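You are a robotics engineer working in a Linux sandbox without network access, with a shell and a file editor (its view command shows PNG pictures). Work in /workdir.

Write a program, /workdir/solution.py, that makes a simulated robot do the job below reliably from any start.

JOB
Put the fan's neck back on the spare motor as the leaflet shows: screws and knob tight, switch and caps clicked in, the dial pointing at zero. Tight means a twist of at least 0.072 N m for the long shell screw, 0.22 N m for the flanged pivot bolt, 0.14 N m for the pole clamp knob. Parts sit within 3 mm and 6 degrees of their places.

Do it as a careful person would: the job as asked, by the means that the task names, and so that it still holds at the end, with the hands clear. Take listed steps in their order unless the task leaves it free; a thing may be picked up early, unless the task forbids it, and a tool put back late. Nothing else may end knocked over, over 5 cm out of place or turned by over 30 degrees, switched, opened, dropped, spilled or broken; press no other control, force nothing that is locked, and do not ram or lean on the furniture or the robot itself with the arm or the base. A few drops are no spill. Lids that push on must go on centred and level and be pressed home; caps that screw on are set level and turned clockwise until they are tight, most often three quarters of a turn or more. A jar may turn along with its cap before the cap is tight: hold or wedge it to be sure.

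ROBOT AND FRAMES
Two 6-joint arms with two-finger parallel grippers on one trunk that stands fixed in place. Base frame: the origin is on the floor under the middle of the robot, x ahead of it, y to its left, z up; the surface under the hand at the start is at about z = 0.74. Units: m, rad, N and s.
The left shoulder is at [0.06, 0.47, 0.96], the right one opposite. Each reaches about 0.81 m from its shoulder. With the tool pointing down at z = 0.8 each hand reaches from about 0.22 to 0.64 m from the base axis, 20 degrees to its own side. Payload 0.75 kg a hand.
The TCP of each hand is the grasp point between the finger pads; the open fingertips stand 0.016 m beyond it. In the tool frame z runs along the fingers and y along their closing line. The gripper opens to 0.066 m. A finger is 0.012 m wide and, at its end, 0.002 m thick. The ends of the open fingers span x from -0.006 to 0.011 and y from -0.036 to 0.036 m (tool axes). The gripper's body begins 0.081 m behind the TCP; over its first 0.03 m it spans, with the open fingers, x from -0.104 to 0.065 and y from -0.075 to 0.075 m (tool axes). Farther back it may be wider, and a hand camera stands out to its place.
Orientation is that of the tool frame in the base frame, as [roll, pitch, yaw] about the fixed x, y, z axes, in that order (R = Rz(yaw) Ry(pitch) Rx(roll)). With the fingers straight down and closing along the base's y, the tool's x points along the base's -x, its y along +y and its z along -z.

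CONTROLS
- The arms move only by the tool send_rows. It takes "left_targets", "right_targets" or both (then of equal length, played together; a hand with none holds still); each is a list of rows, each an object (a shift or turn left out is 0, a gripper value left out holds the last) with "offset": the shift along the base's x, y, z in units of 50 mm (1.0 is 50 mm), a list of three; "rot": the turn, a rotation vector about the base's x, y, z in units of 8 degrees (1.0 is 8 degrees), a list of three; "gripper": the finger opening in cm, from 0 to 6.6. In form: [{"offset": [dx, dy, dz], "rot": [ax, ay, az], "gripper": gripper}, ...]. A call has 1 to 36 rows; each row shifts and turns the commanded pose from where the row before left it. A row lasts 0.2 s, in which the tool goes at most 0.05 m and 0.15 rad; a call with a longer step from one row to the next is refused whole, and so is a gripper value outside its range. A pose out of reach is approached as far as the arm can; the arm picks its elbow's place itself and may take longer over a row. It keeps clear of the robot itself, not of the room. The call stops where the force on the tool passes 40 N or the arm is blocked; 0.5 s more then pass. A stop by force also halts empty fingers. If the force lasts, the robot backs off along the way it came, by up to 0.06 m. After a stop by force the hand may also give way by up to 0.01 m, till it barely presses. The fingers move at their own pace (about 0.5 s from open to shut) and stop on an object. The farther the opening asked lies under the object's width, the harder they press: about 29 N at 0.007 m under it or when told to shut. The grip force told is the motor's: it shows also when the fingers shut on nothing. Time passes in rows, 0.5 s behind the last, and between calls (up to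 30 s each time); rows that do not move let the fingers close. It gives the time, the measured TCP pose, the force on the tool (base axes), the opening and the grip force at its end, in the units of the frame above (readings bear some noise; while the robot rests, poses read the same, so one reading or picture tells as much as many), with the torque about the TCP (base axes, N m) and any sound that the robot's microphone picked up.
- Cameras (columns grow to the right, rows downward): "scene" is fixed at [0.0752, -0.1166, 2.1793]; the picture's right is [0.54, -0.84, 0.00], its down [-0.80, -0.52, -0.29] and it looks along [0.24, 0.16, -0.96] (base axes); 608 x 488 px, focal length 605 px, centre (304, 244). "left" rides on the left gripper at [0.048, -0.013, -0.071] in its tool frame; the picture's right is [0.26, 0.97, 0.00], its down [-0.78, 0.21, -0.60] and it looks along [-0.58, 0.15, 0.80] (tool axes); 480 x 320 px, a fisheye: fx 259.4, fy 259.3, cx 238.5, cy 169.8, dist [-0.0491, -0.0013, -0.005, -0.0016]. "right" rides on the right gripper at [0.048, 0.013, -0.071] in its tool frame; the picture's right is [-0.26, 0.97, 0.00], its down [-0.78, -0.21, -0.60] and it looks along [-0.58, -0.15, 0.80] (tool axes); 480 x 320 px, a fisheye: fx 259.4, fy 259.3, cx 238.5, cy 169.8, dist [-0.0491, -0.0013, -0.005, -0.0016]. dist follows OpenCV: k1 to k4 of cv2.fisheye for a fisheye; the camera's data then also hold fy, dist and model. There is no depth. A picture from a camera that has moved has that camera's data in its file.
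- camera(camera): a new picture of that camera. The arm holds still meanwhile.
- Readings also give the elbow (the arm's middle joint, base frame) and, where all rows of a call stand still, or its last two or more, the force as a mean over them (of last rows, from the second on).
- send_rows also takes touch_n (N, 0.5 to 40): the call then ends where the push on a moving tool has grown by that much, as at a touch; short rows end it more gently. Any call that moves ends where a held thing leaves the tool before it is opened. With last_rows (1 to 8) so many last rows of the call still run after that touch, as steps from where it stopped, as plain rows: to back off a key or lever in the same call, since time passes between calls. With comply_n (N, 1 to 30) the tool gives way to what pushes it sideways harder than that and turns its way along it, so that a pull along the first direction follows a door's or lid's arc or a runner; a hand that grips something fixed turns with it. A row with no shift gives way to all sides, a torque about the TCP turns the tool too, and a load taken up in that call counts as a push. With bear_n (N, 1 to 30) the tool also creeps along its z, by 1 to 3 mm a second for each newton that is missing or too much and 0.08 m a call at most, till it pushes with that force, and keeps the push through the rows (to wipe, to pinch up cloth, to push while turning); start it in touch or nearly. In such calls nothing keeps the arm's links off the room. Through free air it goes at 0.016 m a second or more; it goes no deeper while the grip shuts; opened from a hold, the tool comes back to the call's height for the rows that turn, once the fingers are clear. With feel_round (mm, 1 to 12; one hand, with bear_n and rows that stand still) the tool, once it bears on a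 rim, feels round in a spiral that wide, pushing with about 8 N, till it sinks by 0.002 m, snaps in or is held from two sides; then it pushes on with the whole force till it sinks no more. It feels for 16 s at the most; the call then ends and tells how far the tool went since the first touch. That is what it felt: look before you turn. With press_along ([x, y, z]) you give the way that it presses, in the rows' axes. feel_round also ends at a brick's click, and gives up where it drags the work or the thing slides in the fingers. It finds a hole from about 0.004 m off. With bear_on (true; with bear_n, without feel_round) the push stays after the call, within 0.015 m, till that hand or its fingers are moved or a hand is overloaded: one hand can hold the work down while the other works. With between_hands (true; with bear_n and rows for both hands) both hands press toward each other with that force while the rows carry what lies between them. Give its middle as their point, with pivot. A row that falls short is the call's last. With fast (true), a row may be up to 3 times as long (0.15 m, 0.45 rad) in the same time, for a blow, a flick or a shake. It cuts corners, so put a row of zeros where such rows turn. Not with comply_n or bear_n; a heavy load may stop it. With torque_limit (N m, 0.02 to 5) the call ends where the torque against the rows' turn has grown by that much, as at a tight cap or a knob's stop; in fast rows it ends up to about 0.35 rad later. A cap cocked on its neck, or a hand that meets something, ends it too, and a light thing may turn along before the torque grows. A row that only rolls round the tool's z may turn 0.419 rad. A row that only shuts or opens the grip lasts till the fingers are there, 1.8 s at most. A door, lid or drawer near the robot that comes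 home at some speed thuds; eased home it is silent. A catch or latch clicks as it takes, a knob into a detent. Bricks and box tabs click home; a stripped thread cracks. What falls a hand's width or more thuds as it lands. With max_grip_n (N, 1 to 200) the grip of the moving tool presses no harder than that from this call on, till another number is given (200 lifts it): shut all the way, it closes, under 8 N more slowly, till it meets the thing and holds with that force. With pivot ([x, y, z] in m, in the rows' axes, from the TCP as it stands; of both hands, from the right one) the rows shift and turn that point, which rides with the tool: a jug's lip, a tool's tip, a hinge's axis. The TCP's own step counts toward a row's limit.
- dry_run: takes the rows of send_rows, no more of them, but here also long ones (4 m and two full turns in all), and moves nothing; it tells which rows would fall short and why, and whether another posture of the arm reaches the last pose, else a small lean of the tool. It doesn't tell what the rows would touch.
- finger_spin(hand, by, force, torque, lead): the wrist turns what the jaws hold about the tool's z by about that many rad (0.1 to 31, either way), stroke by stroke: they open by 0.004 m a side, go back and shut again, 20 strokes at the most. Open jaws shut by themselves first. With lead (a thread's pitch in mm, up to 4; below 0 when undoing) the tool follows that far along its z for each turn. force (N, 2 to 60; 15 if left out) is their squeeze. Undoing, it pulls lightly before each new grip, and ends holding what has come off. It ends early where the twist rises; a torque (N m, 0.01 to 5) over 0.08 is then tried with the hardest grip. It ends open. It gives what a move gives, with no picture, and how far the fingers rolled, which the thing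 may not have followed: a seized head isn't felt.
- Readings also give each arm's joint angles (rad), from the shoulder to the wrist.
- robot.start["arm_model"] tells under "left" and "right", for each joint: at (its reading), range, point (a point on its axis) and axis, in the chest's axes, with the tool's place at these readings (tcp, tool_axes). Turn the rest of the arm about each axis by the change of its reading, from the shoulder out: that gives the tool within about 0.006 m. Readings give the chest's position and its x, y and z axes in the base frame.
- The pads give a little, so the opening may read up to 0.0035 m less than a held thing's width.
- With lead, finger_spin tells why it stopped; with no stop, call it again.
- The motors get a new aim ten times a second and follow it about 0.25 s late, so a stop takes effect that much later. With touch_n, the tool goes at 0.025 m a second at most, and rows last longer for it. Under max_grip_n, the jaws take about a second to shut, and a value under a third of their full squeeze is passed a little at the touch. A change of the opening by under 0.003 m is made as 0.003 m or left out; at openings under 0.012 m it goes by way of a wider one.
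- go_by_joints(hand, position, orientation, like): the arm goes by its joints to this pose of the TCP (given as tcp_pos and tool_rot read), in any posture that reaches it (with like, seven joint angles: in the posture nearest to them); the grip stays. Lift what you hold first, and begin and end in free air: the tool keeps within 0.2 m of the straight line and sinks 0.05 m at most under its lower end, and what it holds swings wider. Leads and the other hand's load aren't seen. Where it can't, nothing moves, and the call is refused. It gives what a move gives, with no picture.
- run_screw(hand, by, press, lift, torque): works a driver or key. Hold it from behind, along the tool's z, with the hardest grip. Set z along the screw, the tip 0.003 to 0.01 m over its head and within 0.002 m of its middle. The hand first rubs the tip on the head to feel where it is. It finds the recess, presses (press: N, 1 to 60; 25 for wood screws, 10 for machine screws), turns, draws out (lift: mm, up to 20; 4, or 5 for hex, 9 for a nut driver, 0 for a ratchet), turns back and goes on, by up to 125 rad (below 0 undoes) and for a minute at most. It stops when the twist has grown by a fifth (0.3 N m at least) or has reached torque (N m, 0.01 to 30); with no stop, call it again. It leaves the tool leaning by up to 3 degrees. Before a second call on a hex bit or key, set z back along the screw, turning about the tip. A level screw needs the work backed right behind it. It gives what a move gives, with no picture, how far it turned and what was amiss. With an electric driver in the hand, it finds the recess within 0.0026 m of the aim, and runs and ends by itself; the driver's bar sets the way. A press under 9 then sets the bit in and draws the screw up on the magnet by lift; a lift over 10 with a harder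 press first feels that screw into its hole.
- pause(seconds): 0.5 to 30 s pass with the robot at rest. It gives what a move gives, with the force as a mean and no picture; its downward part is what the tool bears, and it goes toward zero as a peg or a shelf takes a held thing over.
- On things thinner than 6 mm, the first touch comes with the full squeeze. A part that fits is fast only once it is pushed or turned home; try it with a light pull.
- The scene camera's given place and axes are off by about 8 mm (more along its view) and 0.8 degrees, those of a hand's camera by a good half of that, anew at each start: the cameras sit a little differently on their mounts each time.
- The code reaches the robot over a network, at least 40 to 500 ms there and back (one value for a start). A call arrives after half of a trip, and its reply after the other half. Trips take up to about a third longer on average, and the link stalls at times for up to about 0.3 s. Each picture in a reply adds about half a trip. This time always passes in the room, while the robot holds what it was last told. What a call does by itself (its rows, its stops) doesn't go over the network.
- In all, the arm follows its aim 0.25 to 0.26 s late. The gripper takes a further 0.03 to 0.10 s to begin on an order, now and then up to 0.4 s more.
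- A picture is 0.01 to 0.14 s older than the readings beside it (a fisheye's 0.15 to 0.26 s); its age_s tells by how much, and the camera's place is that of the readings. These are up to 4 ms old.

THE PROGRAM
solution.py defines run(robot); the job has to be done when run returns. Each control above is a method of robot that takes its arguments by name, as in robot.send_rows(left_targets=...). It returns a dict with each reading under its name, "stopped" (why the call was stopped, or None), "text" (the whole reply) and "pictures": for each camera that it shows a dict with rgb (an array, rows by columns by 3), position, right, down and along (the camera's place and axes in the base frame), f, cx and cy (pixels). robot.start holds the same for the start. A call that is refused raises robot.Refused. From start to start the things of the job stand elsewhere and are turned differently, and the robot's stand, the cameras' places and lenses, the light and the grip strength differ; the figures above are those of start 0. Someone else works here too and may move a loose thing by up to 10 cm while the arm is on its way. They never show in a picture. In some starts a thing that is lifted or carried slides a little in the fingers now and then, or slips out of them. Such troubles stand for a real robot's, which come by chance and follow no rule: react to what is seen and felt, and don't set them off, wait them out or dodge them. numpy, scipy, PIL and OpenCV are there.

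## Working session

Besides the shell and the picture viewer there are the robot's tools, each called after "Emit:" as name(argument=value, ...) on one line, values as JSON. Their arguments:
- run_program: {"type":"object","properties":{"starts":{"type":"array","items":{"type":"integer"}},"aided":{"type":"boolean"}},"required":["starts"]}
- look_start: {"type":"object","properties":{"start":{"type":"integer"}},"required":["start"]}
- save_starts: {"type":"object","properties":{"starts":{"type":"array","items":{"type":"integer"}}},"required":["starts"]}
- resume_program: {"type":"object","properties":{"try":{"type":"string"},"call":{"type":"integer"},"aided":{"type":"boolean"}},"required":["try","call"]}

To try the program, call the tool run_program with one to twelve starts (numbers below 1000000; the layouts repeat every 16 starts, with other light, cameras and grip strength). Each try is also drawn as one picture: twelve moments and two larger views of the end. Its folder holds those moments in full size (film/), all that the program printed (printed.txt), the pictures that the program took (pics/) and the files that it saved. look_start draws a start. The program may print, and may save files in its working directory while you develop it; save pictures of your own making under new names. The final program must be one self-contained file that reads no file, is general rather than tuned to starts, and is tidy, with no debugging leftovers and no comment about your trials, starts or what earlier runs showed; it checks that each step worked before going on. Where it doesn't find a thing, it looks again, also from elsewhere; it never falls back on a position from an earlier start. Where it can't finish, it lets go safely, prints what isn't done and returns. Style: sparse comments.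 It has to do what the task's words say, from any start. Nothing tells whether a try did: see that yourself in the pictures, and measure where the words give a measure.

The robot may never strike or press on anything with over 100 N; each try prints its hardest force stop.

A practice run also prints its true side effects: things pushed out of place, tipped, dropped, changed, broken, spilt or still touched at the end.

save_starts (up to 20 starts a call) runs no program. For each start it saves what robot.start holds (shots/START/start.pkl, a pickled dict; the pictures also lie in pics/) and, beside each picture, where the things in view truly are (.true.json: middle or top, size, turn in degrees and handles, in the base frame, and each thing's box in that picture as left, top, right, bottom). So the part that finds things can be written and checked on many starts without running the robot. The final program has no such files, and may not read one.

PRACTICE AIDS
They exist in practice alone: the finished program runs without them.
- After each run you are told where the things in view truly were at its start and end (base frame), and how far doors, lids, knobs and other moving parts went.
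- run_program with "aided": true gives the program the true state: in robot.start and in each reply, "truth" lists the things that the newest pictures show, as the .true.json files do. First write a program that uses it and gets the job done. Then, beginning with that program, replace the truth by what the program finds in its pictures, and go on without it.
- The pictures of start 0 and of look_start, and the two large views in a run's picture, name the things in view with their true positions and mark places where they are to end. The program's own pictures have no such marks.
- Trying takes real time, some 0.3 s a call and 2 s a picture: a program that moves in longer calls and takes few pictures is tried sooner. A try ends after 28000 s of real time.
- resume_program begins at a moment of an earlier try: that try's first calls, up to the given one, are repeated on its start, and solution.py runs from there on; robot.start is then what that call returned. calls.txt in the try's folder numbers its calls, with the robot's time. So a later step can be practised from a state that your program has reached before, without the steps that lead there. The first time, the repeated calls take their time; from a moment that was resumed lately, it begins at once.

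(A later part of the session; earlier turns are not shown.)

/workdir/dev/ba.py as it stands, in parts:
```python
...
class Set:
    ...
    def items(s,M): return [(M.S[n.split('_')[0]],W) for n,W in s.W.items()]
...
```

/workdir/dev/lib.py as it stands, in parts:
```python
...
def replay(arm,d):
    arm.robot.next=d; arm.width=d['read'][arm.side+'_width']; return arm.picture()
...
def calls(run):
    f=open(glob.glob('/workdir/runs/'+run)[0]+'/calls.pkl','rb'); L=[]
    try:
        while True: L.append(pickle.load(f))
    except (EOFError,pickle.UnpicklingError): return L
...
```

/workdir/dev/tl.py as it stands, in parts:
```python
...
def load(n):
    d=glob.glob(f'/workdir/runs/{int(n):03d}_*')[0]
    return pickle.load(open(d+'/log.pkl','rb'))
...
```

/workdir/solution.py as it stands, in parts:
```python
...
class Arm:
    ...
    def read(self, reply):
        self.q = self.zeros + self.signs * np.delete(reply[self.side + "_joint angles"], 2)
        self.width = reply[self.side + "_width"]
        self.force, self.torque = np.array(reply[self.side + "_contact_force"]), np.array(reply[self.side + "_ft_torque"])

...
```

```bash
cd /workdir; for s in 76 78 80; do echo == $s; W=260 dev/L 034_start$s 'STEP turn_knob' 'STEP end' 'settled\|refine' | head -30; done
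```

```text
== 76
1668 3034s STEP turn_knob real 3741 cpu 203
1676 3050s stroke q5 -2.63 w 30.3 Fz -0 0.4,1.5,19.6 tw 0.03 [0.357, 0.18, 0.856] -44.00
1696 3076s stroke q5 2.71 w 30.3 Fz 0 0.5,2.1,19.0 tw 0.12 [0.357, 0.18, 0.855] 10.00 0 8 5 6 7 11 4 9 12 11 5 9 7 10 10 8 6 5 4 9 12 4
1700 3085s stroke q5 -2.64 w 30.3 Fz -0 1.2,1.5,20.0 tw 0.01 [0.357, 0.181, 0.855] 10.00
1721 3112s stroke q5 2.70 w 30.3 Fz -0 1.0,1.7,20.1 tw 0.06 [0.357, 0.181, 0.854] 63.00 0 5 9 7 7 6 9 11 8 8 6 11 10 8 16 14 13 7 12 2 9 6 0
1726 3121s stroke q5 -2.64 w 30.6 Fz 1 1.3,0.8,20.1 tw 0.01 [0.357, 0.181, 0.854] 63.00
1748 3149s stroke q5 2.71 w 30.6 Fz 0 1.8,1.4,19.5 tw 0.07 [0.357, 0.18, 0.853] 117.00 0 10 10 12 7 7 11 12 13 7 7 11 11 10 11 13 10 9 10 7 10 13 7 4
1753 3159s stroke q5 -2.65 w 30.3 Fz 1 1.2,-0.2,20.4 tw 0.01 [0.357, 0.18, 0.853] 117.00
1776 3188s stroke q5 2.82 w 30.3 Fz -0 1.8,1.0,19.0 tw 0.10 [0.357, 0.18, 0.852] 164.00 0 9 11 11 10 7 9 10 11 10 11 11 12 11 11 9 10 9 12 8 11 16 14 10 -1
1780 3197s stroke q5 -2.65 w 30.3 Fz -0 1.2,0.3,19.9 tw 0.02 [0.357, 0.18, 0.852] 165.00
1803 3226s stroke q5 2.83 w 30.3 Fz -0 1.7,1.0,19.4 tw 0.14 [0.357, 0.18, 0.851] -148.00 0 12 10 12 8 11 10 8 9 7 9 10 9 11 12 12 13 8 12 13 12 12 13 14 1
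1808 3236s stroke q5 -2.65 w 30.3 Fz 0 0.7,1.8,19.4 tw -0.01 [0.357, 0.18, 0.851] -149.00
1812 3240s Traceback (most recent call last):
  File "solution.py", line 2382, in run
    try: main(job)
         ~~~~^^^^^
  File "solution.py", line 2397, in main
    else: job.fit_part(key)
          ~~~~~~~~~~~~^^^^^
  File "solution.py", line 2272, in fit_part
    self.persist(key, self.twirl)
    ~~~~~~~~~~~~^^^^^^^^^^^^^^^^^
  File "solution.py", line 2256, in persist
    if step(key):
       ~~~~^^^^^
  File "solution.py", line 2095, in twirl
    elif self.wind(arm, TIP, STROKE / 2, 2 * FREE_TWIST + 1.4 * thread.torque * (not thread.head)) or thread.head and left < -0.5:
         ~~~~~~~~~^^^^^^^^^^^^^^^^^^^^^^^^^^^^^^^^^^^^^^^^^^^^^^^^^^^^^^^^^^^^^^^^^^^^^^^^^^^^^^^^
  File "solution.py", line 2033, in wind
    arm.roll(max(0.3 * (1 - max(twists[-1] - FREE_TWIST, 0) / goal), 0.03) if twists[-1] < goal else 0.01, point)
== 78
1896 2960s STEP turn_knob real 3893 cpu 164
1907 2980s stroke q5 -2.66 w 30.4 Fz 0 0.1,0.7,19.2 tw 0.01 [0.358, 0.131, 0.856] 135.00
1928 3004s stroke q5 2.87 w 30.4 Fz -0 0.0,1.5,18.3 tw 0.14 [0.358, 0.132, 0.855] 178.00 0 3 10 5 9 3 8 8 5 6 7 13 11 8 13 7 9 6 7 12 10 14 7
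1933 3014s stroke q5 -2.66 w 30.4 Fz -0 0.8,-1.3,19.3 tw -0.01 [0.358, 0.132, 0.855] 178.00
1955 3039s stroke q5 2.92 w 30.4 Fz -1 1.6,0.4,18.2 tw 0.09 [0.358, 0.132, 0.854] -141.00 0 12 8 3 5 9 7 7 9 3 8 9 11 7 11 12 10 13 9 15 8 15 9 2
1963 3051s stroke q5 -2.66 w 30.4 Fz -1 0.8,-0.8,19.2 tw 0.01 [0.358, 0.132, 0.854] -141.00
1985 3076s stroke q5 2.86 w 30.4 Fz -0 1.9,-0.1,18.4 tw 0.11 [0.358, 0.132, 0.853] -95.00 0 9 6 7 6 12 6 7 8 3 7 13 11 12 12 14 12 12 8 11 9 13 11 13
1994 3089s stroke q5 -2.64 w 30.4 Fz -1 0.6,1.0,19.3 tw 0.01 [0.358, 0.132, 0.853] -95.00
2002 3098s Traceback (most recent call last):
  File "solution.py", line 2382, in run
    try: main(job)
         ~~~~^^^^^
  File "solution.py", line 2397, in main
    else: job.fit_part(key)
          ~~~~~~~~~~~~^^^^^
  File "solution.py", line 2272, in fit_part
    self.persist(key, self.twirl)
    ~~~~~~~~~~~~^^^^^^^^^^^^^^^^^
  File "solution.py", line 2256, in persist
    if step(key):
       ~~~~^^^^^
  File "solution.py", line 2095, in twirl
    elif self.wind(arm, TIP, STROKE / 2, 2 * FREE_TWIST + 1.4 * thread.torque * (not thread.head)) or thread.head and left < -0.5:
         ~~~~~~~~~^^^^^^^^^^^^^^^^^^^^^^^^^^^^^^^^^^^^^^^^^^^^^^^^^^^^^^^^^^^^^^^^^^^^^^^^^^^^^^^^
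  File "solution.py", line 2033, in wind
    arm.roll(max(0.3 * (1 - max(twists[-1] - FREE_TWIST, 0) / goal), 0.03) if twists[-1] < goal else 0.01, point)
    ~~~~~~~~^^^^^^^^^^^^^^^^^^^^^^^^^^^^^^^^^^^^^^^^^^^^^^^^^^^^^^^^^^^^^^^^^^^^^^^^^^^^^^^^^^^^^^^^^^^^^^^^^^^^^
  File "solution.py", line 969, in roll
    self.play(list(self.aim + np.unwrap(q, axis=0)[1:] - q[0]), fast=True)
    ~~~~~~~~~^^^^^^^^^^^^^^^^^^^^^^^^^^^^^^^^^^^^^^^^^^^^^^^^^^^^^^^^^^^^^
== 80
1996 2947s STEP turn_knob real 4073 cpu 156
2007 2967s stroke q5 -2.72 w 30.4 Fz 0 -0.1,-0.3,20.2 tw -0.01 [0.358, 0.132, 0.856] 0.00
2028 2989s stroke q5 2.79 w 30.4 Fz 0 0.3,0.4,19.7 tw 0.10 [0.357, 0.132, 0.855] 44.00 0 6 4 8 8 8 10 7 9 10 9 9 9 8 6 7 10 12 6 4 11 10 4
2036 3001s stroke q5 -2.72 w 30.4 Fz 0 0.2,-0.7,19.4 tw 0.00 [0.357, 0.132, 0.855] 45.00
2047 3013s Traceback (most recent call last):
  File "solution.py", line 2382, in run
    try: main(job)
         ~~~~^^^^^
  File "solution.py", line 2397, in main
    else: job.fit_part(key)
          ~~~~~~~~~~~~^^^^^
  File "solution.py", line 2272, in fit_part
    self.persist(key, self.twirl)
    ~~~~~~~~~~~~^^^^^^^^^^^^^^^^^
  File "solution.py", line 2256, in persist
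    if step(key):
       ~~~~^^^^^
  File "solution.py", line 2095, in twirl
    elif self.wind(arm, TIP, STROKE / 2, 2 * FREE_TWIST + 1.4 * thread.torque * (not thread.head)) or thread.head and left < -0.5:
         ~~~~~~~~~^^^^^^^^^^^^^^^^^^^^^^^^^^^^^^^^^^^^^^^^^^^^^^^^^^^^^^^^^^^^^^^^^^^^^^^^^^^^^^^^
  File "solution.py", line 2033, in wind
    arm.roll(max(0.3 * (1 - max(twists[-1] - FREE_TWIST, 0) / goal), 0.03) if twists[-1] < goal else 0.01, point)
    ~~~~~~~~^^^^^^^^^^^^^^^^^^^^^^^^^^^^^^^^^^^^^^^^^^^^^^^^^^^^^^^^^^^^^^^^^^^^^^^^^^^^^^^^^^^^^^^^^^^^^^^^^^^^^
  File "solution.py", line 969, in roll
    self.play(list(self.aim + np.unwrap(q, axis=0)[1:] - q[0]), fast=True)
    ~~~~~~~~~^^^^^^^^^^^^^^^^^^^^^^^^^^^^^^^^^^^^^^^^^^^^^^^^^^^^^^^^^^^^^
  File "solution.py", line 936, in play
    self.moved(part[-1], self.robot.send_rows(**{self.side + "_targets": rows}, fast=fast))
                         ~~~~~~~~~~~~~~~~~~~~^^^^^^^^^^^^^^^^^^^^^^^^^^^^^^^^^^^^^^^^^^^^^
  File "solution.py", line 2308, in call
```

```bash
cd /workdir; cat src/h_search.py
```

```text
# ---------------------------------------------------------------- looking for things

HIGH_VIEWS = ((0.33, 0.20, -10, 15), (0.42, 0.36, -80, 10), (0.50, 0.22, -150, 25), (0.33, 0.06, 40, 10))


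def pointing(T, pictures):
    """The dial's pose, turned so that its x axis lies along the white stripe."""
    turns = spun(2, np.arange(0, 360, 3) * DEG)
    spokes = (T @ turns @ np.array([[r * MM, 0, 23 * MM, 1] for r in (6, 8, 10, 12, 14)]).T).transpose(0, 2, 1)[..., :3]
    brightness = np.zeros(len(turns))
    for picture in pictures:
        uv = picture.project(apply(inv(picture.T), spokes)).astype("f4")
        blue = cv2.remap(picture.rgb, uv, None, cv2.INTER_LINEAR)[..., 2].astype(float)
        brightness += np.median(blue - np.maximum(np.roll(blue, 7, 0), np.roll(blue, -7, 0)), 1)
    return T @ turns[brightness.argmax()]


def template(shape, rest):
    """Points in a resting shape, and points of free air beside it; thin limbs get more than their share."""
    step = np.clip(shape.radius / 20, 1.2 * MM, 2.5 * MM)
    corners = apply(rest, list(itertools.product(*zip(shape.low, shape.high))))
    plan = lattice(corners.min(0) - 9 * MM, corners.max(0) + 9 * MM, step) * [1, 1, 0]
    points = plan[:, :, None] + np.arange(step / 2, corners[:, 2].max(), step)[:, None] * EZ
    solid = shape.distance(apply(inv(rest), points)) < 0
    aside = ndimage.distance_transform_edt(~solid.any(2))[..., None] * step
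    beside = (aside > 3.5 * MM) & (ndimage.distance_transform_edt(~solid) * step < 7.5 * MM)
    bulk = ndimage.gaussian_filter(solid * 1.0, 4 * MM / step)
    order = np.random.default_rng(0).exponential(size=solid.shape) * np.where(solid, bulk, 1)
    return [points[where][order[where].argsort()[:int(4000 * shape.radius)]] for where in (solid, beside)]


@functools.cache
def templates(part):
    rests = [pose(apply(rest, part.shape.middle) * [-1, -1, 0]) @ rest for rest in part.rests]
    return [(rest, template(part.shape, rest)) for rest in rests]


class Volume:
    """Voxels over the table, with the share to which pictures show something there, its redness and its brightness."""

    STEP, LEVELS = 2.5 * MM, 30

    def __init__(self, ground, pictures, wood, things):
        self.ground, self.views = ground, []
        for picture in pictures:
            depth = picture.depth_map(wood, things)
            _, bare, far = picture.pixels(ground[::4, ::4].reshape(-1, 3), depth)
            if len(far) > 30:
                self.views.append((picture, depth, picture.tints(bare)))
        rough = self.sample(ground[::2, ::2, None] + np.array([3, 10, 20])[:, None] * MM * EZ)[..., 0].max(-1)
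        rough = cv2.resize(rough, None, fx=2, fy=2)[:ground.shape[0], :ground.shape[1]]
        near = ndimage.distance_transform_edt(rough < 0.2) * self.STEP + (ground[..., 2] > TABLE + 47 * MM)
        self.places = np.c_[np.argwhere(near < 10 * MM), ((ground[near < 10 * MM, 2] - TABLE) / self.STEP).round().astype(int)]
        feet = ground[near < 16 * MM] * [1, 1, 0] + TABLE * EZ
        self.voxels = np.zeros((*ground.shape[:2], self.LEVELS, 3), "f4")
        self.voxels[near < 16 * MM] = self.sample(feet[:, None] + (np.arange(self.LEVELS)[:, None] + 0.5) * self.STEP * EZ, 0.4)

    def sample(self, points, unseen=0.0):
        flat = points.reshape(-1, 3)
        sums, weights = np.zeros((len(flat), 3), "f4"), np.full(len(flat), 0.03, "f4")
        sums[:, 0] = weights * (1 - unseen) ** 2
        for picture, depth, tints in self.views:
            ids, pixels, far = picture.pixels(flat, depth)
            values, weight = tints[pixels], np.minimum(0.22 / far, 1) ** 3
            values[:, 0] = (1 - values[:, 0]) ** 2
            sums[ids] += values * weight[:, None]
            weights[ids] += weight
        sums /= weights[:, None]
        sums[:, 0] = 1 - np.sqrt(sums[:, 0])
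        return sums.reshape(points.shape)

    def merits(self, part, points):
        """For each place, how well a template laid there agrees with what shows."""
        strides = np.array([self.voxels.shape[1] * self.LEVELS, self.LEVELS, 1])
        voxels, places = self.voxels.reshape(-1, 3), (self.places @ strides)[:, None]
        inner, outer = (np.floor(p / self.STEP + [0.5, 0.5, 0]).astype(int) @ strides for p in points)
        first = voxels.take(places + inner[:16], 0, mode="clip").mean(1)
        merits = 1 / (1 + (((first[:, 1:] - part.colour) / [0.3, 1.5]) ** 2).sum(1) ** 2)
        likely = merits * first[:, 0] > 0.15
        inside, outside = (voxels.take(3 * (places[likely] + offsets), mode="clip").mean(1) for offsets in (inner, outer))
        merits[likely] *= inside - outside
        return merits * likely

    def guesses(self, part, count):
        """The likeliest poses of a part in each way that it can rest, each with its template."""
        for rest, points in templates(part) if len(self.places) else ():
            fold = part.fold if abs(rest[2, 2]) > 0.99 else 1
            yaws = np.arange(0, 360 / fold, 15 if part.shape.radius < 0.05 else 6)
            merits = np.array([self.merits(part, [apply(turn(EZ, yaw), p) for p in points]) for yaw in yaws])
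            least = max(0.1, 0.35 * merits.max())
            for _ in range(count):
                i, j = np.unravel_index(merits.argmax(), merits.shape)
                near = np.linalg.norm(self.places[:, :2] - self.places[j, :2], axis=1) * self.STEP < max(part.shape.radius, 22 * MM)
                for opposite in range(1 + (fold == 1)):
                    if opposite:
                        i, j = np.unravel_index((merits * near * (np.abs(wrap(yaws - yaws[i])) > 70)[:, None]).argmax(), merits.shape)
                    if merits[i, j] > least:
                        yield pose(self.ground[tuple(self.places[j, :2])]) @ turn(EZ, yaws[i]) @ rest, [apply(inv(rest), p) for p in points]
                merits[:, near] = 0

    def showing(self, point, count=4):
        """The pictures that show a point from nearest."""
        found = [p for p, depth, _ in self.views if len(p.pixels(point[None], depth)[0])]
        return sorted(found, key=lambda p: norm(p.T[:3, 3] - point))[:count]


class Search(Hands):
    def register(self, arm, pictures):
        """Finds the cradle in an arm's first pictures and calibrates the arm on it; tells whether they agree."""
        if self.bench.T is None:
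            guesses = [pose(p) for p in lattice((0.43, -0.02), (0.56, 0.41), 0.06).reshape(-1, 3)]
        else:
            guesses = [self.bench.T @ shift(x, y) for x, y in ((0, 0), (30, 0), (-30, 0), (0, 30), (0, -30))]
        for yaw in (0, -12, 12, -24, 24):
            fits = [(arm.compare(p, self.bench.shape, T @ turn(EZ, yaw), [], **WIDE_SEARCH), p) for p in pictures for T in guesses]
            fit, best = max(fits, key=lambda found: (found[0].score - 0.2) * found[0].count ** 0.5)
            note("register", fit.score, fit.count, np.array(sorted([f.score * 100 for f, _ in fits if f.count > 100])[::-1]))
            if fit.score > 0.3 and fit.count > 150:
                break
        else:
            return False
        first = self.bench.T is None
        if first:
            self.bench.T = pose([*fit.T[:2, 3], TABLE]) @ turn(EZ, heading(fit.T[:3, 0]))
        agreed = arm.learn(best, self.bench.T, fit) + sum(self.sight_bench(p) for p in pictures if p is not best)
        for _ in range(3 * first):
            self.bench.T = arm.recentre() @ self.bench.T
        self.driver.T = self.bench.T @ DRIVER_HOLE
        return agreed >= 3

    def volume(self, pictures, low, high):
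        return Volume(self.floor(lattice(low, high, Volume.STEP)), pictures, (self.wood, self.bench.T), self.things())

    def find_leaflet(self, pictures):
        """Slides the leaflet's foot about till it covers no wood and has wood before and beside it."""
        rough, self.leaflet.T = self.leaflet.T, None
        low = rough[:2, 3] - (0.2, 0.32)
        volume = self.volume(pictures, low, low + (0.36, 0.5))
        covered = volume.sample(volume.ground, 0.5)[..., 0]
        guesses = np.array([rough @ shift(x, y) @ turn(EZ, a) for x in range(-10, 150, 6) for y in range(-50, 70, 10) for a in range(-16, 17, 2)])
        merits = 0
        for sign, x, y in ((1, -90, -202), (-1, -103, -218)):
            points = np.vstack([line((x, y, 0), (x, 100, 0), 8), line((x, y, 0), (0, y, 0), 8)])[:, :3]
            cells = ((guesses[:, :2, :3] @ points.T + guesses[:, :2, 3:] - low[:, None]) / Volume.STEP).transpose(1, 0, 2)
            merits = merits + sign * ndimage.map_coordinates(covered, cells, order=0, cval=0.5).mean(1)
        note("leaflet", merits.max())
        self.leaflet.T, self.leaflet.sure = guesses[merits.argmax()] if merits.max() > 0.3 else rough, True

    def identify(self, parts, volume):
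        """Gives each of the parts the pose that the pictures bear out best, if any."""
        found = []
        for part in parts:
            guesses = list(volume.guesses(part, 3 + 12 // len(parts) if part.shape.radius < 0.05 else 3))
            if part is self.parts["knob"]:
                guesses += [(self.bench.T @ KNOB_HOLE @ turn(EZ, a), template(part.shape, np.eye(4))) for a in (0, 22)]
            for T, (inner, outer) in guesses:
                views = volume.showing(apply(T, part.shape.middle) + 8 * MM * EZ)
                if part is self.parts["dial"]:
                    T = pointing(T, views)
                fit = Fit(part.shape, T, part.doubt(T, (2.5, 2.5, 0.7), (0.7, 0.7, 10)), views, self.things(), (2, 1))
                if fit.count > 90 and fit.score > 0.17:
                    filled = volume.sample(apply(fit.T, np.vstack([inner, outer])), 0.4)[:, 0]
                    merit = filled[:len(inner)].mean() - filled[len(inner):].mean()
                    found.append(((fit.score - 0.12) * fit.count ** 0.3 + 2 * merit, part, fit, views))
        note("found", found)
        for worth, part, fit, views in sorted(found, key=lambda f: -f[0]):
            if part.T is None and worth > 1.25 and not self.clashes(part, fit.T):
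                leaning = Fit(part.shape, fit.T, part.doubt(fit.T, (1.5, 1.5, 2.5), (12, 12, 5)), views, self.things(), (2, 1, 1))
                part.T, part.sure = leaning.T if leaning.score > 1.2 * fit.score else fit.T, worth > 2.1

    def locate(self, pictures, low, high):
        """Looks in a patch of the table for all parts that have no pose: the big ones first, the faint steel ones last."""
        for wanted in ((WHITE,), (BLACK, GREY, RED, BROWN, ORANGE), (STEEL,)):
            parts, before = [], None
            while parts != before:
                before, parts = parts, [p for p in self.parts.values() if p.T is None and p.colour in wanted]
                if parts and parts != before:
                    self.identify(parts, self.volume(pictures, low, high))

    def find_screws(self, pictures):
        for key, hole in SCREW_HOLES.items():
            part, T = self.parts[key], self.bench.T @ hole
            if part.T is None:
                nearest = sorted(pictures, key=lambda p: norm(p.T[:3, 3] - T[:3, 3]))[:8]
                fit = Fit(part.shape, T, part.doubt(T, 0.7, 0.5), nearest, self.things())
                note("screw", fit.score, fit.count)
                if fit.score > 0.18 and fit.count > 30:
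                    part.T, part.sure = T, True

    def clashes(self, part, T):
        """Whether a part at that pose would share its place with another."""
        def covers(a, A, b, B):
            gap = apply(inv(A) @ B, b.middle) - a.middle
            return norm(gap) < 12 * MM or (np.abs(gap) < 0.4 * (a.high - a.low)).all()

        others = [(p.shape, p.T) for p in self.parts.values() if p.T is not None and p.shape.radius < 0.05]
        return any(covers(part.shape, T, *other) or covers(*other, part.shape, T) for other in others)

    def floor(self, points):
        """The points, moved up or down onto the table or the fixture that stands there."""
        local = apply(inv(self.bench.T), points.reshape(-1, 3)) * [1, 1, 0]
        origin = local.mean(0) + 8 * EZ
        rays = unit(local - origin)
        depth = np.minimum(self.bench.shape.hit(origin, rays), -8 / rays[:, 2])
        return apply(self.bench.T, origin + rays * depth[:, None]).reshape(points.shape)

    def viewpoints(self, low, high, count=220):
        """Pairs of an arm and joint values from which its camera can safely look down on a patch."""
        found = []
        for arm in self.arms:
            draws = self.random.uniform([*low - 0.06, TABLE + 0.08, -np.pi, -0.5, -0.45], [*high + 0.03, TABLE + 0.25, np.pi, 0.8, 0.45], (3000, 6))
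            tools = spun(2, draws[:, 3]) @ spun(1, draws[:, 4]) @ spun(0, draws[:, 5]) @ DOWN
            tools[:, :3, 3] = draws[:, :3]
            q = arm.joints(tools)
            q = q[arm.allows(q) & (arm.stretch(q) < REACH - 15 * MM) & (np.abs(q[:, 5]) < 2.6) & (np.abs(q[:, 3]) < 1)][:2 * count]
            if len(q):
                found += [(arm, v) for v in q[self.clearance(arm, q, WIDEST, self.things(), enough=30 * MM) > 29 * MM][:count]]
        return found

    def coverage(self, arm, q, cells, sharp):
        """How well a picture from there would show each of the cells: fully from the distance `sharp` or nearer."""
        picture = copy.copy(arm.lens)
        picture.q, picture.width, picture.blockers = q, WIDEST, []
        arm.place(picture)
        X, rays = apply(inv(picture.T), cells), cells - picture.T[:3, 3]
        distance = np.linalg.norm(X, axis=1)
        worth = np.minimum((sharp / distance) ** 2, 1) * -rays[:, 2] / distance * picture.inside(picture.project(X), 20) * (distance < 0.42)
        ids = np.flatnonzero(worth)
        for aside in (-6 * MM, 6 * MM):
            worth[ids] *= ~picture.hidden(X[ids] + aside * EX, self.things(self.leaflet))
        return worth

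    def tour(self, cells, need, count, sharp):
        """Takes pictures that between them show the cells in need, and lessens the need by what they show."""
        pool = self.viewpoints(cells[need > 0, :2].min(0), cells[need > 0, :2].max(0))
        worths = np.array([self.coverage(arm, q, cells, sharp) for arm, q in pool])
        eyes = np.array([arm.eye(q)[:3, 3] for arm, q in pool])
        chosen, fresh, pictures = [], np.ones(len(pool)), []
        for _ in range(min(count, len(pool))):
            best = int(((worths @ need + 1e-6) * fresh).argmax())
            chosen.append(pool[best])
            need *= 1 - 0.7 * worths[best]
            fresh = np.minimum(fresh, np.linalg.norm(eyes - eyes[best], axis=1) / 0.1)
        while chosen:
            chosen.sort(key=lambda view: (view[0] is not self.busy, np.abs(view[1] - view[0].q) @ [3, 3, 3, 1, 1, 1]))
            arm, q = chosen.pop(0)
            try:
                self.go(arm, arm.true(q), WIDEST)
            except Trouble as trouble:
                note("TROUBLE", trouble)
            pictures.append(self.look(arm))
        for picture in pictures:
            picture.arm.place(picture)
        return pictures

    def patch(self, middle, size):
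        """The corners of a square about a point, cut to the part of the table where things can lie, and cells on it."""
        corners = apply(self.bench.T, np.array([[TOP[0][0], -620, 0], [230, 540, 0]]) * MM)[:, :2]
        middle = np.clip(middle[:2], *corners)
        low, high = np.clip([middle - size, middle + size], *corners)
        cells = self.floor(lattice(low, high, 0.01 + 0.01 * min(size, 0.6))).reshape(-1, 3)
        return low, high, cells[cells[:, 2] < TABLE + 47 * MM] + 8 * MM * EZ

    def seek(self, wanted, middle, size, count, pictures=()):
        """Looks over a patch till the wanted parts are found, then more closely at whatever else shows there."""
        low, high, cells = self.patch(middle, size)
        need = np.exp(-(np.linalg.norm(cells - middle, axis=1) / size) ** 2)
        pictures = [*pictures, *self.tour(cells, need, count, 0.25)]
        if not self.leaflet.sure:
            self.find_leaflet(pictures)
        for again in (True, True, False):
            for picture in pictures:
                picture.arm.place(picture)
            self.find_screws(pictures)
            self.locate(pictures, low, high)
            doubtful = [part for part in wanted if part.T is None or not part.sure]
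            if not again or not doubtful:
                break
            if all(part.T is not None for part in doubtful):
                spots = np.array([apply(part.T, part.shape.middle) + 5 * MM * EZ for part in doubtful])
                pictures += self.tour(spots, np.ones(len(spots)), 1 + len(spots), 0.14)
                for part in doubtful:
                    part.T = None
                self.locate(pictures, low, high)
                if all(part.T is not None for part in doubtful):
                    break
            unexplained = self.volume(pictures, low, high).voxels[..., 0].max(2)
            index = ((cells[:, :2] - low) / Volume.STEP).T
            need += ndimage.map_coordinates(ndimage.maximum_filter(unexplained, 5), index, order=0) > 0.45
            pictures += self.tour(cells, need, 2 + count // 3, 0.18)
        return all(part.T is not None for part in wanted)

    def regain(self, part):
        """Finds a part that has been moved or dropped, and checks on its loose neighbours."""
        middle = apply(self.bench.T if part.T is None else part.T, part.shape.middle)
        for size, count in ((0.14, 3), (0.3, 6), (1.2, 14)):
            low, high, _ = self.patch(middle, size)
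            before = {p: p.T for p in self.parts.values()
                      if p is part or p.T is not None and not p.fitted and np.all((p.T[:2, 3] > low + 0.03) & (p.T[:2, 3] < high - 0.03))}
            for p in before:
                p.T = None
            found = self.seek([part], middle, size, count)
            for p, T in before.items():
                if p.T is None:
                    p.T = T
            if found:
                return
        raise Trouble(f"the {part.name} can't be found")

    def survey(self):
        """Calibrates both arms on the cradle and finds all parts."""
        for arm in self.arms:
            arm.jump(self.parked(arm))
        pictures = self.calibrate(self.arms[0], 1) + self.calibrate(self.arms[1], -1)
        self.leaflet.T = self.bench.T @ shift(140, 340)
        self.seek(list(self.parts.values()), apply(self.bench.T, [-0.08, -0.15, 0]), 0.75, 14, pictures)

    def calibrate(self, arm, side):
        known = self.bench.T
        for aside in (0, -0.05, 0.05):
            pictures = []
            for x, y, yaw, lean in HIGH_VIEWS:
                self.go(arm, pose([x, side * (y + aside), TABLE + 0.28]) @ turn(EZ, side * yaw + 400 * aside) @ turn(EY, lean) @ DOWN, WIDEST)
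                pictures.append(arm.picture())
                note("fingers", arm.sight_fingers(pictures[-1]).score)
            for picture in pictures:
                arm.place(picture)
            if self.register(arm, pictures):
                return pictures
            arm.forget()
            self.bench.T = known
        raise Trouble("the cradle with the motor can't be found")
```

```bash
cd /workdir/dev; export OMP_NUM_THREADS=1 OPENBLAS_NUM_THREADS=1; cat p9.py; cat lib.py; sed -n 1,110p ../src/c_vision.py
```

```text
import lib
from lib import *
N=int(os.environ.get('N',18)); ims=[]; FOUND=[]
def note(*a):
    if a[0]=='found': FOUND.extend(a[1])
    if a[0]=='screw': print(' %.2f'%a[1],end='')
    if a[0]=='leaflet': print('leaflet %.2f'%a[1],end=' ')
lib.note=note
for s in map(int,sys.argv[1:]):
    job,P=rec(s); t0=time.time(); B=job.bench.T[:2,3]; TR={NAMES[t['name']]:t for t in job.truth if t['name'] in NAMES}; FOUND.clear(); print(s,end=' ')
    rank=[int(x) for x in re.findall(r'rank (\d+)',open(glob.glob(f'../runs/02[12]_start{s}/log.txt')[0]).read())]; P=P[:8]+[p for p,r in zip(P[8:],rank) if r<N]
    job.leaflet.T=job.bench.T@shift(140,340); job.find_leaflet(P)
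    for t in job.truth:
        if 'leaf' in t['name'] and t['centre'][1]>0: print(((job.leaflet.T[:2,3]-t['centre'][:2])*1e3).round(),round(heading(job.leaflet.T[:3,0])-t['yaw']-90),end='')
    job.find_screws(P); job.locate(P,B+(-.29,-.62),B+(.23,.55))
    print(' %.0fs'%(time.time()-t0),len(FOUND))
    for k,part in job.parts.items():
        if 'screw' in k: continue
        t=TR.get(k) or min([t for t in job.truth if 'shell screw' in t['name']],key=lambda t:part.T is not None and norm(part.T[:3,3]-t['centre']))
        W=sorted([(w,norm(apply(f.T,part.shape.middle)-t['centre'])*1e3) for w,p,f,_ in FOUND if p is part],reverse=True); good=max([w for w,d in W if d<5],default=0); bad=max([w for w,d in W if d>=5 and not('screw' in k and d<32)],default=0)
        if part.T is None: print('   MISSING',k,np.array(W[:3]).round(1).tolist()); continue
        c=apply(part.T,part.shape.middle); d=norm(c-t['centre'])*1e3; dt=0 if k=='sleeve' else angle(part.T[:3,2],EZ)-t['tilt']; dy=0
        if t['tilt']==0 and k!='sleeve': dy=wrap(heading(part.T[:3,0])-t['yaw']-{'lower':90,'upper':90,'dial':180}.get(k,0),360/part.fold)*(part.fold<24)
        if d>2.2 or abs(dt)>4 or abs(dy)>4 or good-bad<.4 or good<1.8: print('   %s d%.1f tilt%.0f yaw%.0f worth %.1f next %.1f'%(k,d,dt,dy,good,bad))
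    pickle.dump({k:p.T for k,p in job.parts.items()},open(f'/tmp/found{s}.pkl','wb'))
import glob,re,sys,time,pickle,json,os
sys.path.insert(0,'/workdir/dev')
def source(): return re.sub(r'~(?=-?\d)','',''.join(open(f).read() for f in sorted(glob.glob('/workdir/src/[a-y]_*.py'))))
open('/tmp/built.py','w').write(source()); exec(compile(source(),'/tmp/built.py','exec'))
def note(*a): pass
from tl import ld,tagged,grid,lab,show
np.set_printoptions(linewidth=220,suppress=True,precision=2)
class Stub:
    class Refused(Exception): pass
    def __init__(s,start): s.start=start; s.next=None
    def camera(s,camera): return {'pictures':{camera:s.next}}
def replay(arm,d):
    arm.robot.next=d; arm.width=d['read'][arm.side+'_width']; return arm.picture()
def overlay(p,items,k=2,crop=None,size=None,others=()):
    uv=[p.trace(p.visible(sh,T,[it for j,it in enumerate(items) if j!=i]+list(others),1.5 if k>4 else 3),T)[0] for i,(sh,T) in enumerate(items)]
    uv=np.vstack(uv) if uv else np.zeros((0,2))
    H,W=p.rgb.shape[:2]; c=np.array([(W-1)/2,(H-1)/2]) if crop is None else np.array(crop); size=size or (int(W*k),int(H*k))
    M=np.array([[-k,0,size[0]/2+k*c[0]],[0,-k,size[1]/2+k*c[1]]],float)
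    im=cv2.warpAffine(p.rgb[:,:,::-1].copy(),M,size,flags=cv2.INTER_CUBIC)
    for q in uv@M[:,:2].T+M[:,2]: cv2.circle(im,tuple(np.round(q*8).astype(int)),6,(255,255,0),-1,cv2.LINE_AA,3)
    return im
exec(open('/workdir/dev/aid.py').read())
def shot(s):
    d=pickle.load(open(f'/workdir/shots/{s}/start.pkl','rb')); T={}
    for k in ('scene','left','right'):
        for t in json.load(open(f'/workdir/shots/{s}/pics/000_{k}.true.json'))['things']: T[t['name']]=t
    return d,list(T.values())
def calls(run):
    f=open(glob.glob('/workdir/runs/'+run)[0]+'/calls.pkl','rb'); L=[]
    try:
        while True: L.append(pickle.load(f))
    except (EOFError,pickle.UnpicklingError): return L
def world(run,key='end'):
    """Job with the calibration of a snapshot, and all pictures of the run by call number."""
    d=glob.glob('/workdir/runs/'+run)[0]; S=pickle.load(open(f'{d}/state_{key}.pkl','rb')); job=Job(Stub(S['start'])); job.bench.T=S['bench']
    for k,v in S['parts'].items(): job.parts[k].T,job.parts[k].sure,job.parts[k].fitted=(*v,False)[:3]
    job.leaflet.T=S.get('leaflet'); job.driver.T=S.get('driver',job.bench.T@DRIVER_HOLE); job.truth=S.get('truth')
    for a,x in zip(job.arms,S['arms']): a.__dict__.update(x)
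    P={}
    for n,name,k,r in calls(run):
        if name=='camera' and k['camera']!='scene':
            a=job.arms[k['camera']=='right']; a.read(last); a.robot.next=r['pictures'][a.side]; P[n]=a.picture(); P[n].truth=r.get('truth')
        elif 'clock' in r: last=r
    return job,P
def zoom(p,X,k,size=(700,700),items=(),others=()): return overlay(p,list(items),k,p.project(apply(inv(p.T),np.array(X))),size,others)
def rec(s):
    job,P=world(f'02[12]_start{s}'); job.truth=pickle.load(open(glob.glob(f'/workdir/runs/02[12]_start{s}')[0]+'/state_end.pkl','rb'))['truth']; return job,list(P.values())


# ---------------------------------------------------------------- pictures

GAMMA = 2.2
BINS = 8
DRAWS = np.random.default_rng(0).standard_normal((1500, 6))
DRAWS[0] = 0
WIDE_SEARCH = dict(blurs=(8, 4, 2, 1), reaches=(5, 3, 2, 1.5))


def frame_of(data):
    U, _, V = np.linalg.svd(np.array([data["right"], data["down"], data["along"]]).T)
    return pose(data["position"], U @ V)


class Picture:
    """A fisheye picture. T is the camera's pose; blockers are shapes that ride with it."""

    def __init__(self, data):
        self.rgb = np.ascontiguousarray(data["rgb"])
        self.f, self.c, self.k = np.array([data["f"], data["fy"]]), np.array([data["cx"], data["cy"]]), data["dist"]
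        self.T = frame_of(data)
        self.light = cv2.GaussianBlur(cv2.LUT(self.rgb, (np.arange(256, dtype="f4") / 255) ** GAMMA), (0, 0), 0.6)
        self.size = np.array(self.rgb.shape[1::-1])
        self.blockers, self.maps = [], {}

    def stretch(self, theta):
        u, k = np.minimum(theta, 1.35) ** 2, self.k
        return 1 + u * (k[0] + u * (k[1] + u * (k[2] + u * k[3])))

    def project(self, X):
        r = np.hypot(X[..., 0], X[..., 1]) + 1e-12
        theta = np.arctan2(r, X[..., 2])
        return X[..., :2] * (theta * self.stretch(theta) / r)[..., None] * self.f + self.c

    def rays(self, uv):
        m = (np.asarray(uv, float) - self.c) / self.f
        theta = r = np.linalg.norm(m, axis=-1, keepdims=True) + 1e-12
        for _ in range(10):
            theta = r / self.stretch(theta)
        return np.concatenate([m / r * np.sin(theta), np.cos(theta)], -1)

    def inside(self, uv, margin=3):
        return ((uv > margin) & (uv < self.size - 1 - margin)).all(-1) & (((uv - self.c) ** 2).sum(-1) < self.f[0] ** 2)

    def flow(self, X):
        """How the pixels of points move with a twist given in the camera's frame."""
        G = np.stack([self.project(X + e * 1e-6) - self.project(X - e * 1e-6) for e in np.eye(3)], -1) / 2e-6
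        return np.concatenate([G, np.cross(X[:, None], G)], -1)

    def edge_map(self, blur):
        """Edge strength, 0 to 255, for each direction of the gradient."""
        if 0 not in self.maps:
            image = cv2.GaussianBlur(self.rgb.astype("f4"), (0, 0), 0.7)
            gx, gy = cv2.Scharr(image, -1, 1, 0, scale=1 / 32), cv2.Scharr(image, -1, 0, 1, scale=1 / 32)
            ones = np.ones((1, 3), "f4")
            power, phase = cv2.cartToPolar(cv2.transform(gx * gx - gy * gy, ones), cv2.transform(2 * gx * gy, ones))
            strength = power / (power + 20 + 0.7 * cv2.blur(power, (7, 7)))
            turns = np.arange(BINS, dtype="f4") * np.float32(2 * np.pi / BINS)
            self.maps[0] = np.array([(255 * strength * np.maximum(0, np.cos(phase - a)) ** 2).astype("u1") for a in turns])
        if blur not in self.maps:
            disc = cv2.getStructuringElement(cv2.MORPH_ELLIPSE, (2 * blur + 1,) * 2)
            self.maps[blur] = np.array([cv2.GaussianBlur(cv2.dilate(m, disc), (0, 0), 0.8 * blur) for m in self.maps[0]])
        return self.maps[blur]

    def support(self, uv, normals, blur):
        """Edge strength under pixels (..., n, 2) whose edges have the given normals (n, 2)."""
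        bins = np.round(np.arctan2(normals[..., 1], normals[..., 0]) * BINS / np.pi).astype(np.int32) % BINS
        u, v = (np.clip(uv[..., i] + 0.5, 0, self.size[i] - 1).astype(np.int32) for i in (0, 1))
        return self.edge_map(blur).take((bins * self.size[1] + v) * self.size[0] + u)

    def match(self, uv, normals, reach):
        """The offset of the likeliest edge along each normal, and how clear it is."""
        offsets = np.arange(-reach - 1, reach + 1.01, 0.5)
        along = normals[:, None, ::-1] * [1, -1]
        line_ = uv[:, None] + offsets[:, None] * normals[:, None]
        a, b, c = (cv2.remap(self.light, (line_ + s * along).astype("f4"), None, cv2.INTER_CUBIC, borderMode=cv2.BORDER_REPLICATE)
                   for s in (-1, 0, 1))
        mean = (a + b + c) / 3
        change = mean[:, 2:] - mean[:, :-2]
        across, aside = np.linalg.norm(change, axis=-1), np.linalg.norm(c - a, axis=-1)[:, 2:-2] / 2
        shown = np.linalg.norm(change * (np.maximum(mean[:, 1:-1], 0) + 0.003) ** (1 / GAMMA - 1), axis=-1)[:, 1:-1] * 255 / GAMMA
        before, here, after = across[:, :-2], across[:, 1:-1], across[:, 2:]
        merit = ((here > before) & (here >= after) & (here > 2 * aside) & (shown > 3)) * np.sqrt(shown)
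        best = np.arange(len(uv)), (merit * np.exp(-0.85 * (offsets[2:-2] / reach) ** 2)).argmax(1)
        bend = np.minimum(before[best] - 2 * here[best] + after[best], -1e-7)
        clear = (merit[best] > 0) * shown[best] / (shown[best] + 10)
        return np.where(clear > 0, offsets[2:-2][best[1]] + 0.25 * (before[best] - after[best]) / bend, 0), clear

    def hidden(self, X, others):
        """Which points (camera frame) lie behind one of the others, given as (shape, pose in the room)."""
        depth, rays, out = np.linalg.norm(X, axis=1), unit(X), np.zeros(len(X), bool)
        for shape, C in self.blockers + [(s, inv(self.T) @ T) for s, T in others]:
            middle = apply(C, shape.middle)
            nearest = np.clip(rays @ middle, 0, depth)[:, None] * rays
            ids = np.flatnonzero(~out & (((nearest - middle) ** 2).sum(1) < shape.radius ** 2))
            if len(ids):
                out[ids] = shape.hit(inv(C)[:3, 3], rays[ids] @ C[:3, :3]) < depth[ids] - 0.5 * MM
        return out

    def depth_map(self, backdrop, others):
        """How far each pixel sees, or zero where it doesn't end on the backdrop."""
        u, v = np.meshgrid(*(np.arange(1.5, n, 4) for n in self.size))
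        rays = self.rays(np.stack([u.ravel(), v.ravel()], 1))
        seen = [(s, inv(self.T) @ T) for s, T in [backdrop, *others]] + self.blockers
        depths = np.array([shape.hit(inv(C)[:3, 3], rays @ C[:3, :3]) for shape, C in seen], "f4")
        depth = np.where(depths[0] < depths.min(0) + 2 * MM, depths[0], 0).reshape(u.shape)
        depth = cv2.erode(depth, cv2.getStructuringElement(cv2.MORPH_CROSS, (3, 3)))
        return cv2.resize(depth, tuple(self.size.tolist()), interpolation=cv2.INTER_NEAREST)
```

```bash
cd /workdir; ls runs/034_start73 | head -40; du -sh runs; df -h . /tmp | cat; cat dev/g1.py; cat dev/aid.py | head -60; cat dev/ov.py
```

```text
calls.pkl
calls.txt
film
film.png
log.txt
ov
pics
printed.txt
solution.py
state_capacitor.pkl
state_drive_screw1.pkl
state_end.pkl
state_lower.pkl
state_ring.pkl
state_screw1.pkl
state_screw2.pkl
state_sleeve.pkl
state_switch.pkl
state_terminal.pkl
state_turn_screw1.pkl
state_turn_screw2.pkl
state_upper.pkl
3.4G	runs
Filesystem      Size  Used Avail Use% Mounted on
/dev/vda        252G  4.9G   77G   6% /
/dev/vda        252G  4.9G   77G   6% /
# stats of est-true by kind and part, and calls per step
import re,sys,glob,numpy as np,collections
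S=collections.defaultdict(list); C=collections.defaultdict(dict)
for f in sorted(glob.glob('/workdir/runs/%s*/log.txt'%sys.argv[1])):
    s=f.split('start')[-1].split('/')[0]; t=open(f).read()
    for m in re.finditer(r'(\d+) \d+s grasp (.*?) n \d+ score (\S+) .*? est-true (\S+) tilt',t): S[m[2].split()[-1] if 'shell' not in m[2][-5:] else m[2]].append((s,int(m[1]),np.array(m[4].split(','),float),float(m[3])))
    st=re.findall(r'(\d+) \d+s STEP (\w+)',t)
    for (a,k),(b,_) in zip(st,st[1:]): C[k][s]=int(b)-int(a)
if 'g' in sys.argv[2]:
  for k,v in S.items():
    E=np.array([x[2] for x in v]); n=np.linalg.norm(E[:,:2],axis=1)
    print(k,len(v),'med %.1f score %.2f'%(np.median(n),np.median([x[3] for x in v])),' '.join('%s:%d=%.0f'%(x[0],x[1],e) for x,e in zip(v,n) if e>(2.4 if k!='screwdriver' else 8))[:230])
if 'c' in sys.argv[2]:
  ss=sorted({s for v in C.values() for s in v}); print(' '*13,*['%4s'%s for s in ss])
  for k,v in C.items(): print('%-13s'%k,*['%4s'%v.get(s,'') for s in ss])


NAMES={'toothed tilt ring':'ring','red fibre washer':'washer','grey pivot cap':'cap','black capacitor':'capacitor','orange terminal block':'terminal','black pole sleeve':'sleeve','rotary speed switch':'switch','pointer dial':'dial','lower neck shell':'lower','upper neck shell':'upper','rubber cord bush':'bush','flanged pivot bolt':'bolt','pole clamp knob':'knob'}
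def true_bench(truth):
    s=__import__('os').getcwd().split('_start')
    if len(s)>1:
        x,y={2:(0,.1),7:(0,.1),8:(0,.1),3:(-.05,.15),6:(-.05,.15),9:(-.05,.15),4:(0,.2),10:(0,-.05),11:(0,.15),12:(0,.05),13:(0,-.1),15:(-.05,.05)}.get(int(s[-1].split('_')[0])%16,(0,0)); return pose([.51+x,.13+y,TABLE])
    c=[t for t in truth if 'driver' in t['name']][0]['centre']; return pose([0.51+round((c[0]-0.519)*20)/20,0.13+round((c[1]+0.225)*20)/20,TABLE])
def true_pose(t,part,yaw=None):
    k=NAMES.get(t['name'],'screw'); R=turn(EZ,t['yaw'] if yaw is None else yaw)@turn(EY,t['tilt'])
    if k in('lower','upper'): R=R@turn(EZ,90)
    if k=='dial': R=R@turn(EZ,180)
    if k=='sleeve': R=turn(EZ,t['yaw']+90)@turn(EY,90)
    return pose(t['centre'])@R@pose(-part.shape.middle)
def fill(room,truth,B=None):
    B0=true_bench(truth); room.bench.T=B=B0 if B is None else B
    for t in truth:
        if t['name'] in NAMES: p=room.parts[NAMES[t['name']]]; p.T=B@inv(B0)@true_pose(t,p)
    room.parts['screw1'].T=B@shift(45,-172,4); room.parts['screw2'].T=B@shift(45,-200,4)
# ov.py run [from to] [filter]
import sys,glob,cv2
from tl import *
d=glob.glob('/workdir/runs/'+sys.argv[1]+('' if 'start' in sys.argv[1] else '*'))[0]; a,b=map(int,sys.argv[2:4]) if len(sys.argv)>3 else (0,99999)
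import re
F=[f for f in sorted(glob.glob(d+'/ov/*.jpg')) if a<=int(f.split('/')[-1][:4])<=b and (len(sys.argv)<5 or re.search(sys.argv[4],f))][:25]
show(grid([cv2.imread(f) for f in F],min(5,len(F))))
```

```bash
cd /workdir/dev; export OMP_NUM_THREADS=1 OPENBLAS_NUM_THREADS=1; cat > replay.py <<'E'
# replay.py RUN_startS : reruns the run's own program on its recorded replies; dumps the state at each check_grasp/seated/route to /workdir/cases/RUN.pkl
import sys,os,pickle,copy,numpy as np
run=sys.argv[1]; d='/workdir/runs/'+run; os.makedirs('/tmp/rp/'+run,exist_ok=True); os.makedirs('/workdir/cases',exist_ok=True); os.chdir('/tmp/rp/'+run)
f=open(d+'/calls.pkl','rb')
class R:
    class Refused(Exception): pass
    def __init__(s): s.start=pickle.load(f)[3]; s.nx=pickle.load(f); s.warned=0
    def __getattr__(s,name):
        def call(**k):
            if s.nx is None: raise SystemExit('end')
            n,nm,kk,r=s.nx
            if nm!=name or nm=='go_by_joints' and np.abs(np.array(kk['position'])-k['position']).max()>.003:
                s.warned+=1; print('differs',n,name,nm)
                if s.warned>8: raise SystemExit('diverged')
                raise s.Refused('x')
            try: s.nx=pickle.load(f)
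            except Exception: s.nx=None
            return r
        return call
G={'__name__':'sol'}; exec(compile(open(d+'/solution.py').read(),'sol','exec'),G); C=[]
G['crop']=lambda *a,**k:None; G['CFG']['limit']=1e9
def state(J):
    S=G['SPY']; return copy.deepcopy(dict(n=S.n,truth=S.truth,bench=J.bench.T,driver=J.driver.T,leaflet=J.leaflet.T,parts={k:(p.T,p.sure,p.fitted) for k,p in J.parts.items()},arms=[{k:getattr(a,k) for k in('errors','doubt','grasp','q','width','aim','way','lag')} for a in J.arms],held=[[k for k,p in dict(J.parts,driver=J.driver).items() if p is a.held] for a in J.arms]))
def wrap(name):
    old=getattr(G['Job'],name)
    def new(J,*a,**k):
        c=state(J); c['what']=name; c['side']=getattr(a[0],'side',None); c['args']=[x for x in a if isinstance(x,(np.ndarray,str))]; c['name']=getattr(a[0],'name',None); C.append(c)
        r=old(J,*a,**k); c['after']=getattr(a[0],'grasp',None); c['result']=r if isinstance(r,(bool,np.bool_)) else None; return r
    setattr(G['Job'],name,new)
for n in('check_grasp','seated','route','refine'): wrap(n)
G['run'](R()); pickle.dump(C,open('/workdir/cases/'+run+'.pkl','wb')); os.remove('calls.pkl'); print(run,len(C),G['SPY'].n)
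E
(for s in 71 73 74 76; do python replay.py 034_start$s 2>&1 | tail -2 | cut -c1-150; done) > /tmp/ra.txt &
(for s in 78 79 80 93; do python replay.py 034_start$s 2>&1 | tail -2| cut -c1-150; done) > /tmp/rb.txt &
cd ..; W=170 dev/L 034_start79 'STEP screw1' 'STEP screw2' | head -20;  W=170 dev/L 034_start74 'STEP terminal' 'STEP capacitor' | head -30
```

```text
365 609s STEP screw1 real 1177 cpu 102
365 609s route left shell screw inf left direct tilt 93 slope -0 w 8 open 15
365 609s TROUBLE there is no way to take the left shell screw
377 634s route left shell screw inf left direct tilt 93 slope -0 w 8 open 15
377 634s TROUBLE there is no way to take the left shell screw
390 664s route left shell screw inf left direct tilt 93 slope 1 w 8 open 15
390 664s TROUBLE there is no way to take the left shell screw
402 688s route left shell screw inf left direct tilt 93 slope -0 w 8 open 15
402 688s TROUBLE there is no way to take the left shell screw
414 715s route left shell screw inf left direct tilt 93 slope 1 w 8 open 15
414 715s TROUBLE there is no way to take the left shell screw
414 715s FAILED screw1 there is no way to take the left shell screw
417 722s RESULT screw1 est-true -117.7,236.8,61.5 tilt 0/0 yaw 0/-90.0
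417 722s STEP screw2 real 1272 cpu 114
262 497s STEP terminal real 1029 cpu 93
262 497s route terminal block 1.31 right via tilt 0 slope 0 w 31 open 38
267 510s refine terminal block n 137 score 0.75 moved -0.1,-0.3,0.1 -0.1,0.0,-0.3 est-true -0.3,0.1,-0.3 tilt 0/0 yaw 114/114.0
274 521s gripped 0.4,-0.0,-0.3 rot -0.0,-0.3,0.4 F -14.9,-14.2,4.1 w 30.8 z 28.6
276 523s grasp terminal block n 114 score 0.66 moved -0.4,-0.4,0.2 0.2,-0.0,-0.2 est-true -0.2,0.3,-1.0 tilt 0/1 yaw 114/114.0
290 545s refine terminal block n 139 score 0.77 moved -0.1,-0.2,0.0 -0.0,0.0,-0.0 est-true 0.2,-0.4,-0.1 tilt 0/0 yaw 135/135.0
290 545s route terminal block 0.24 left direct tilt 0 slope 0 w 31 open 38
295 559s refine terminal block n 156 score 0.05 moved -2.3,-1.8,0.1 0.0,0.0,-1.3 est-true 12.9,60.8,-0.0 tilt 0/0 yaw 134/128.0
295 559s TROUBLE the terminal block isn't where it was
309 593s route terminal block 0.27 left direct tilt 7 slope -0 w 31 open 38
314 607s refine terminal block n 152 score 0.50 moved 0.7,0.1,-0.2 0.3,0.3,-0.1 est-true 0.4,0.1,-0.3 tilt 1/0 yaw 127/128.0
320 616s gripped 0.6,-2.1,0.5 rot -0.5,-0.2,-0.0 F -1.1,2.8,3.6 w 30.8 z 29.7
322 618s grasp terminal block n 121 score 0.65 moved 0.2,0.0,0.2 0.2,0.1,0.4 est-true 0.4,-0.2,-0.4 tilt 1/0 yaw 128/128.0
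325 628s grasp terminal block n 121 score 0.65 moved 0.0,-0.0,-0.1 0.0,-0.1,-0.1 est-true 0.3,-0.5,0.7 tilt 0/0 yaw -91/-91.0
325 628s refine lower shell n 915 score 0.62 moved 0.3,-3.0,0.2 -0.2,-0.1,1.1 est-true 0.7,0.4,0.5 tilt 0/0 yaw -0/-89.0
335 643s inserted -0.4,1.4,-0.2 rot 0.3,0.2,0.3 F -5.0,5.5,9.7 w 30.8 z 86.1
339 648s refine terminal block n 111 score 0.67 moved -0.5,1.0,-0.3 -0.6,0.2,-0.4 est-true -0.4,-0.4,0.1 tilt 1/0 yaw -91/-90.0
339 648s refine terminal block n 111 score 0.73 moved -1.0,0.5,0.3 -3.0,1.6,-1.5 est-true -1.0,-0.9,0.7 tilt 4/0 yaw -92/-90.0
339 648s RESULT terminal est-true 0.1,-1.4,0.4 tilt 0/0 yaw 90/-90.0
339 648s STEP capacitor real 1155 cpu 98
```

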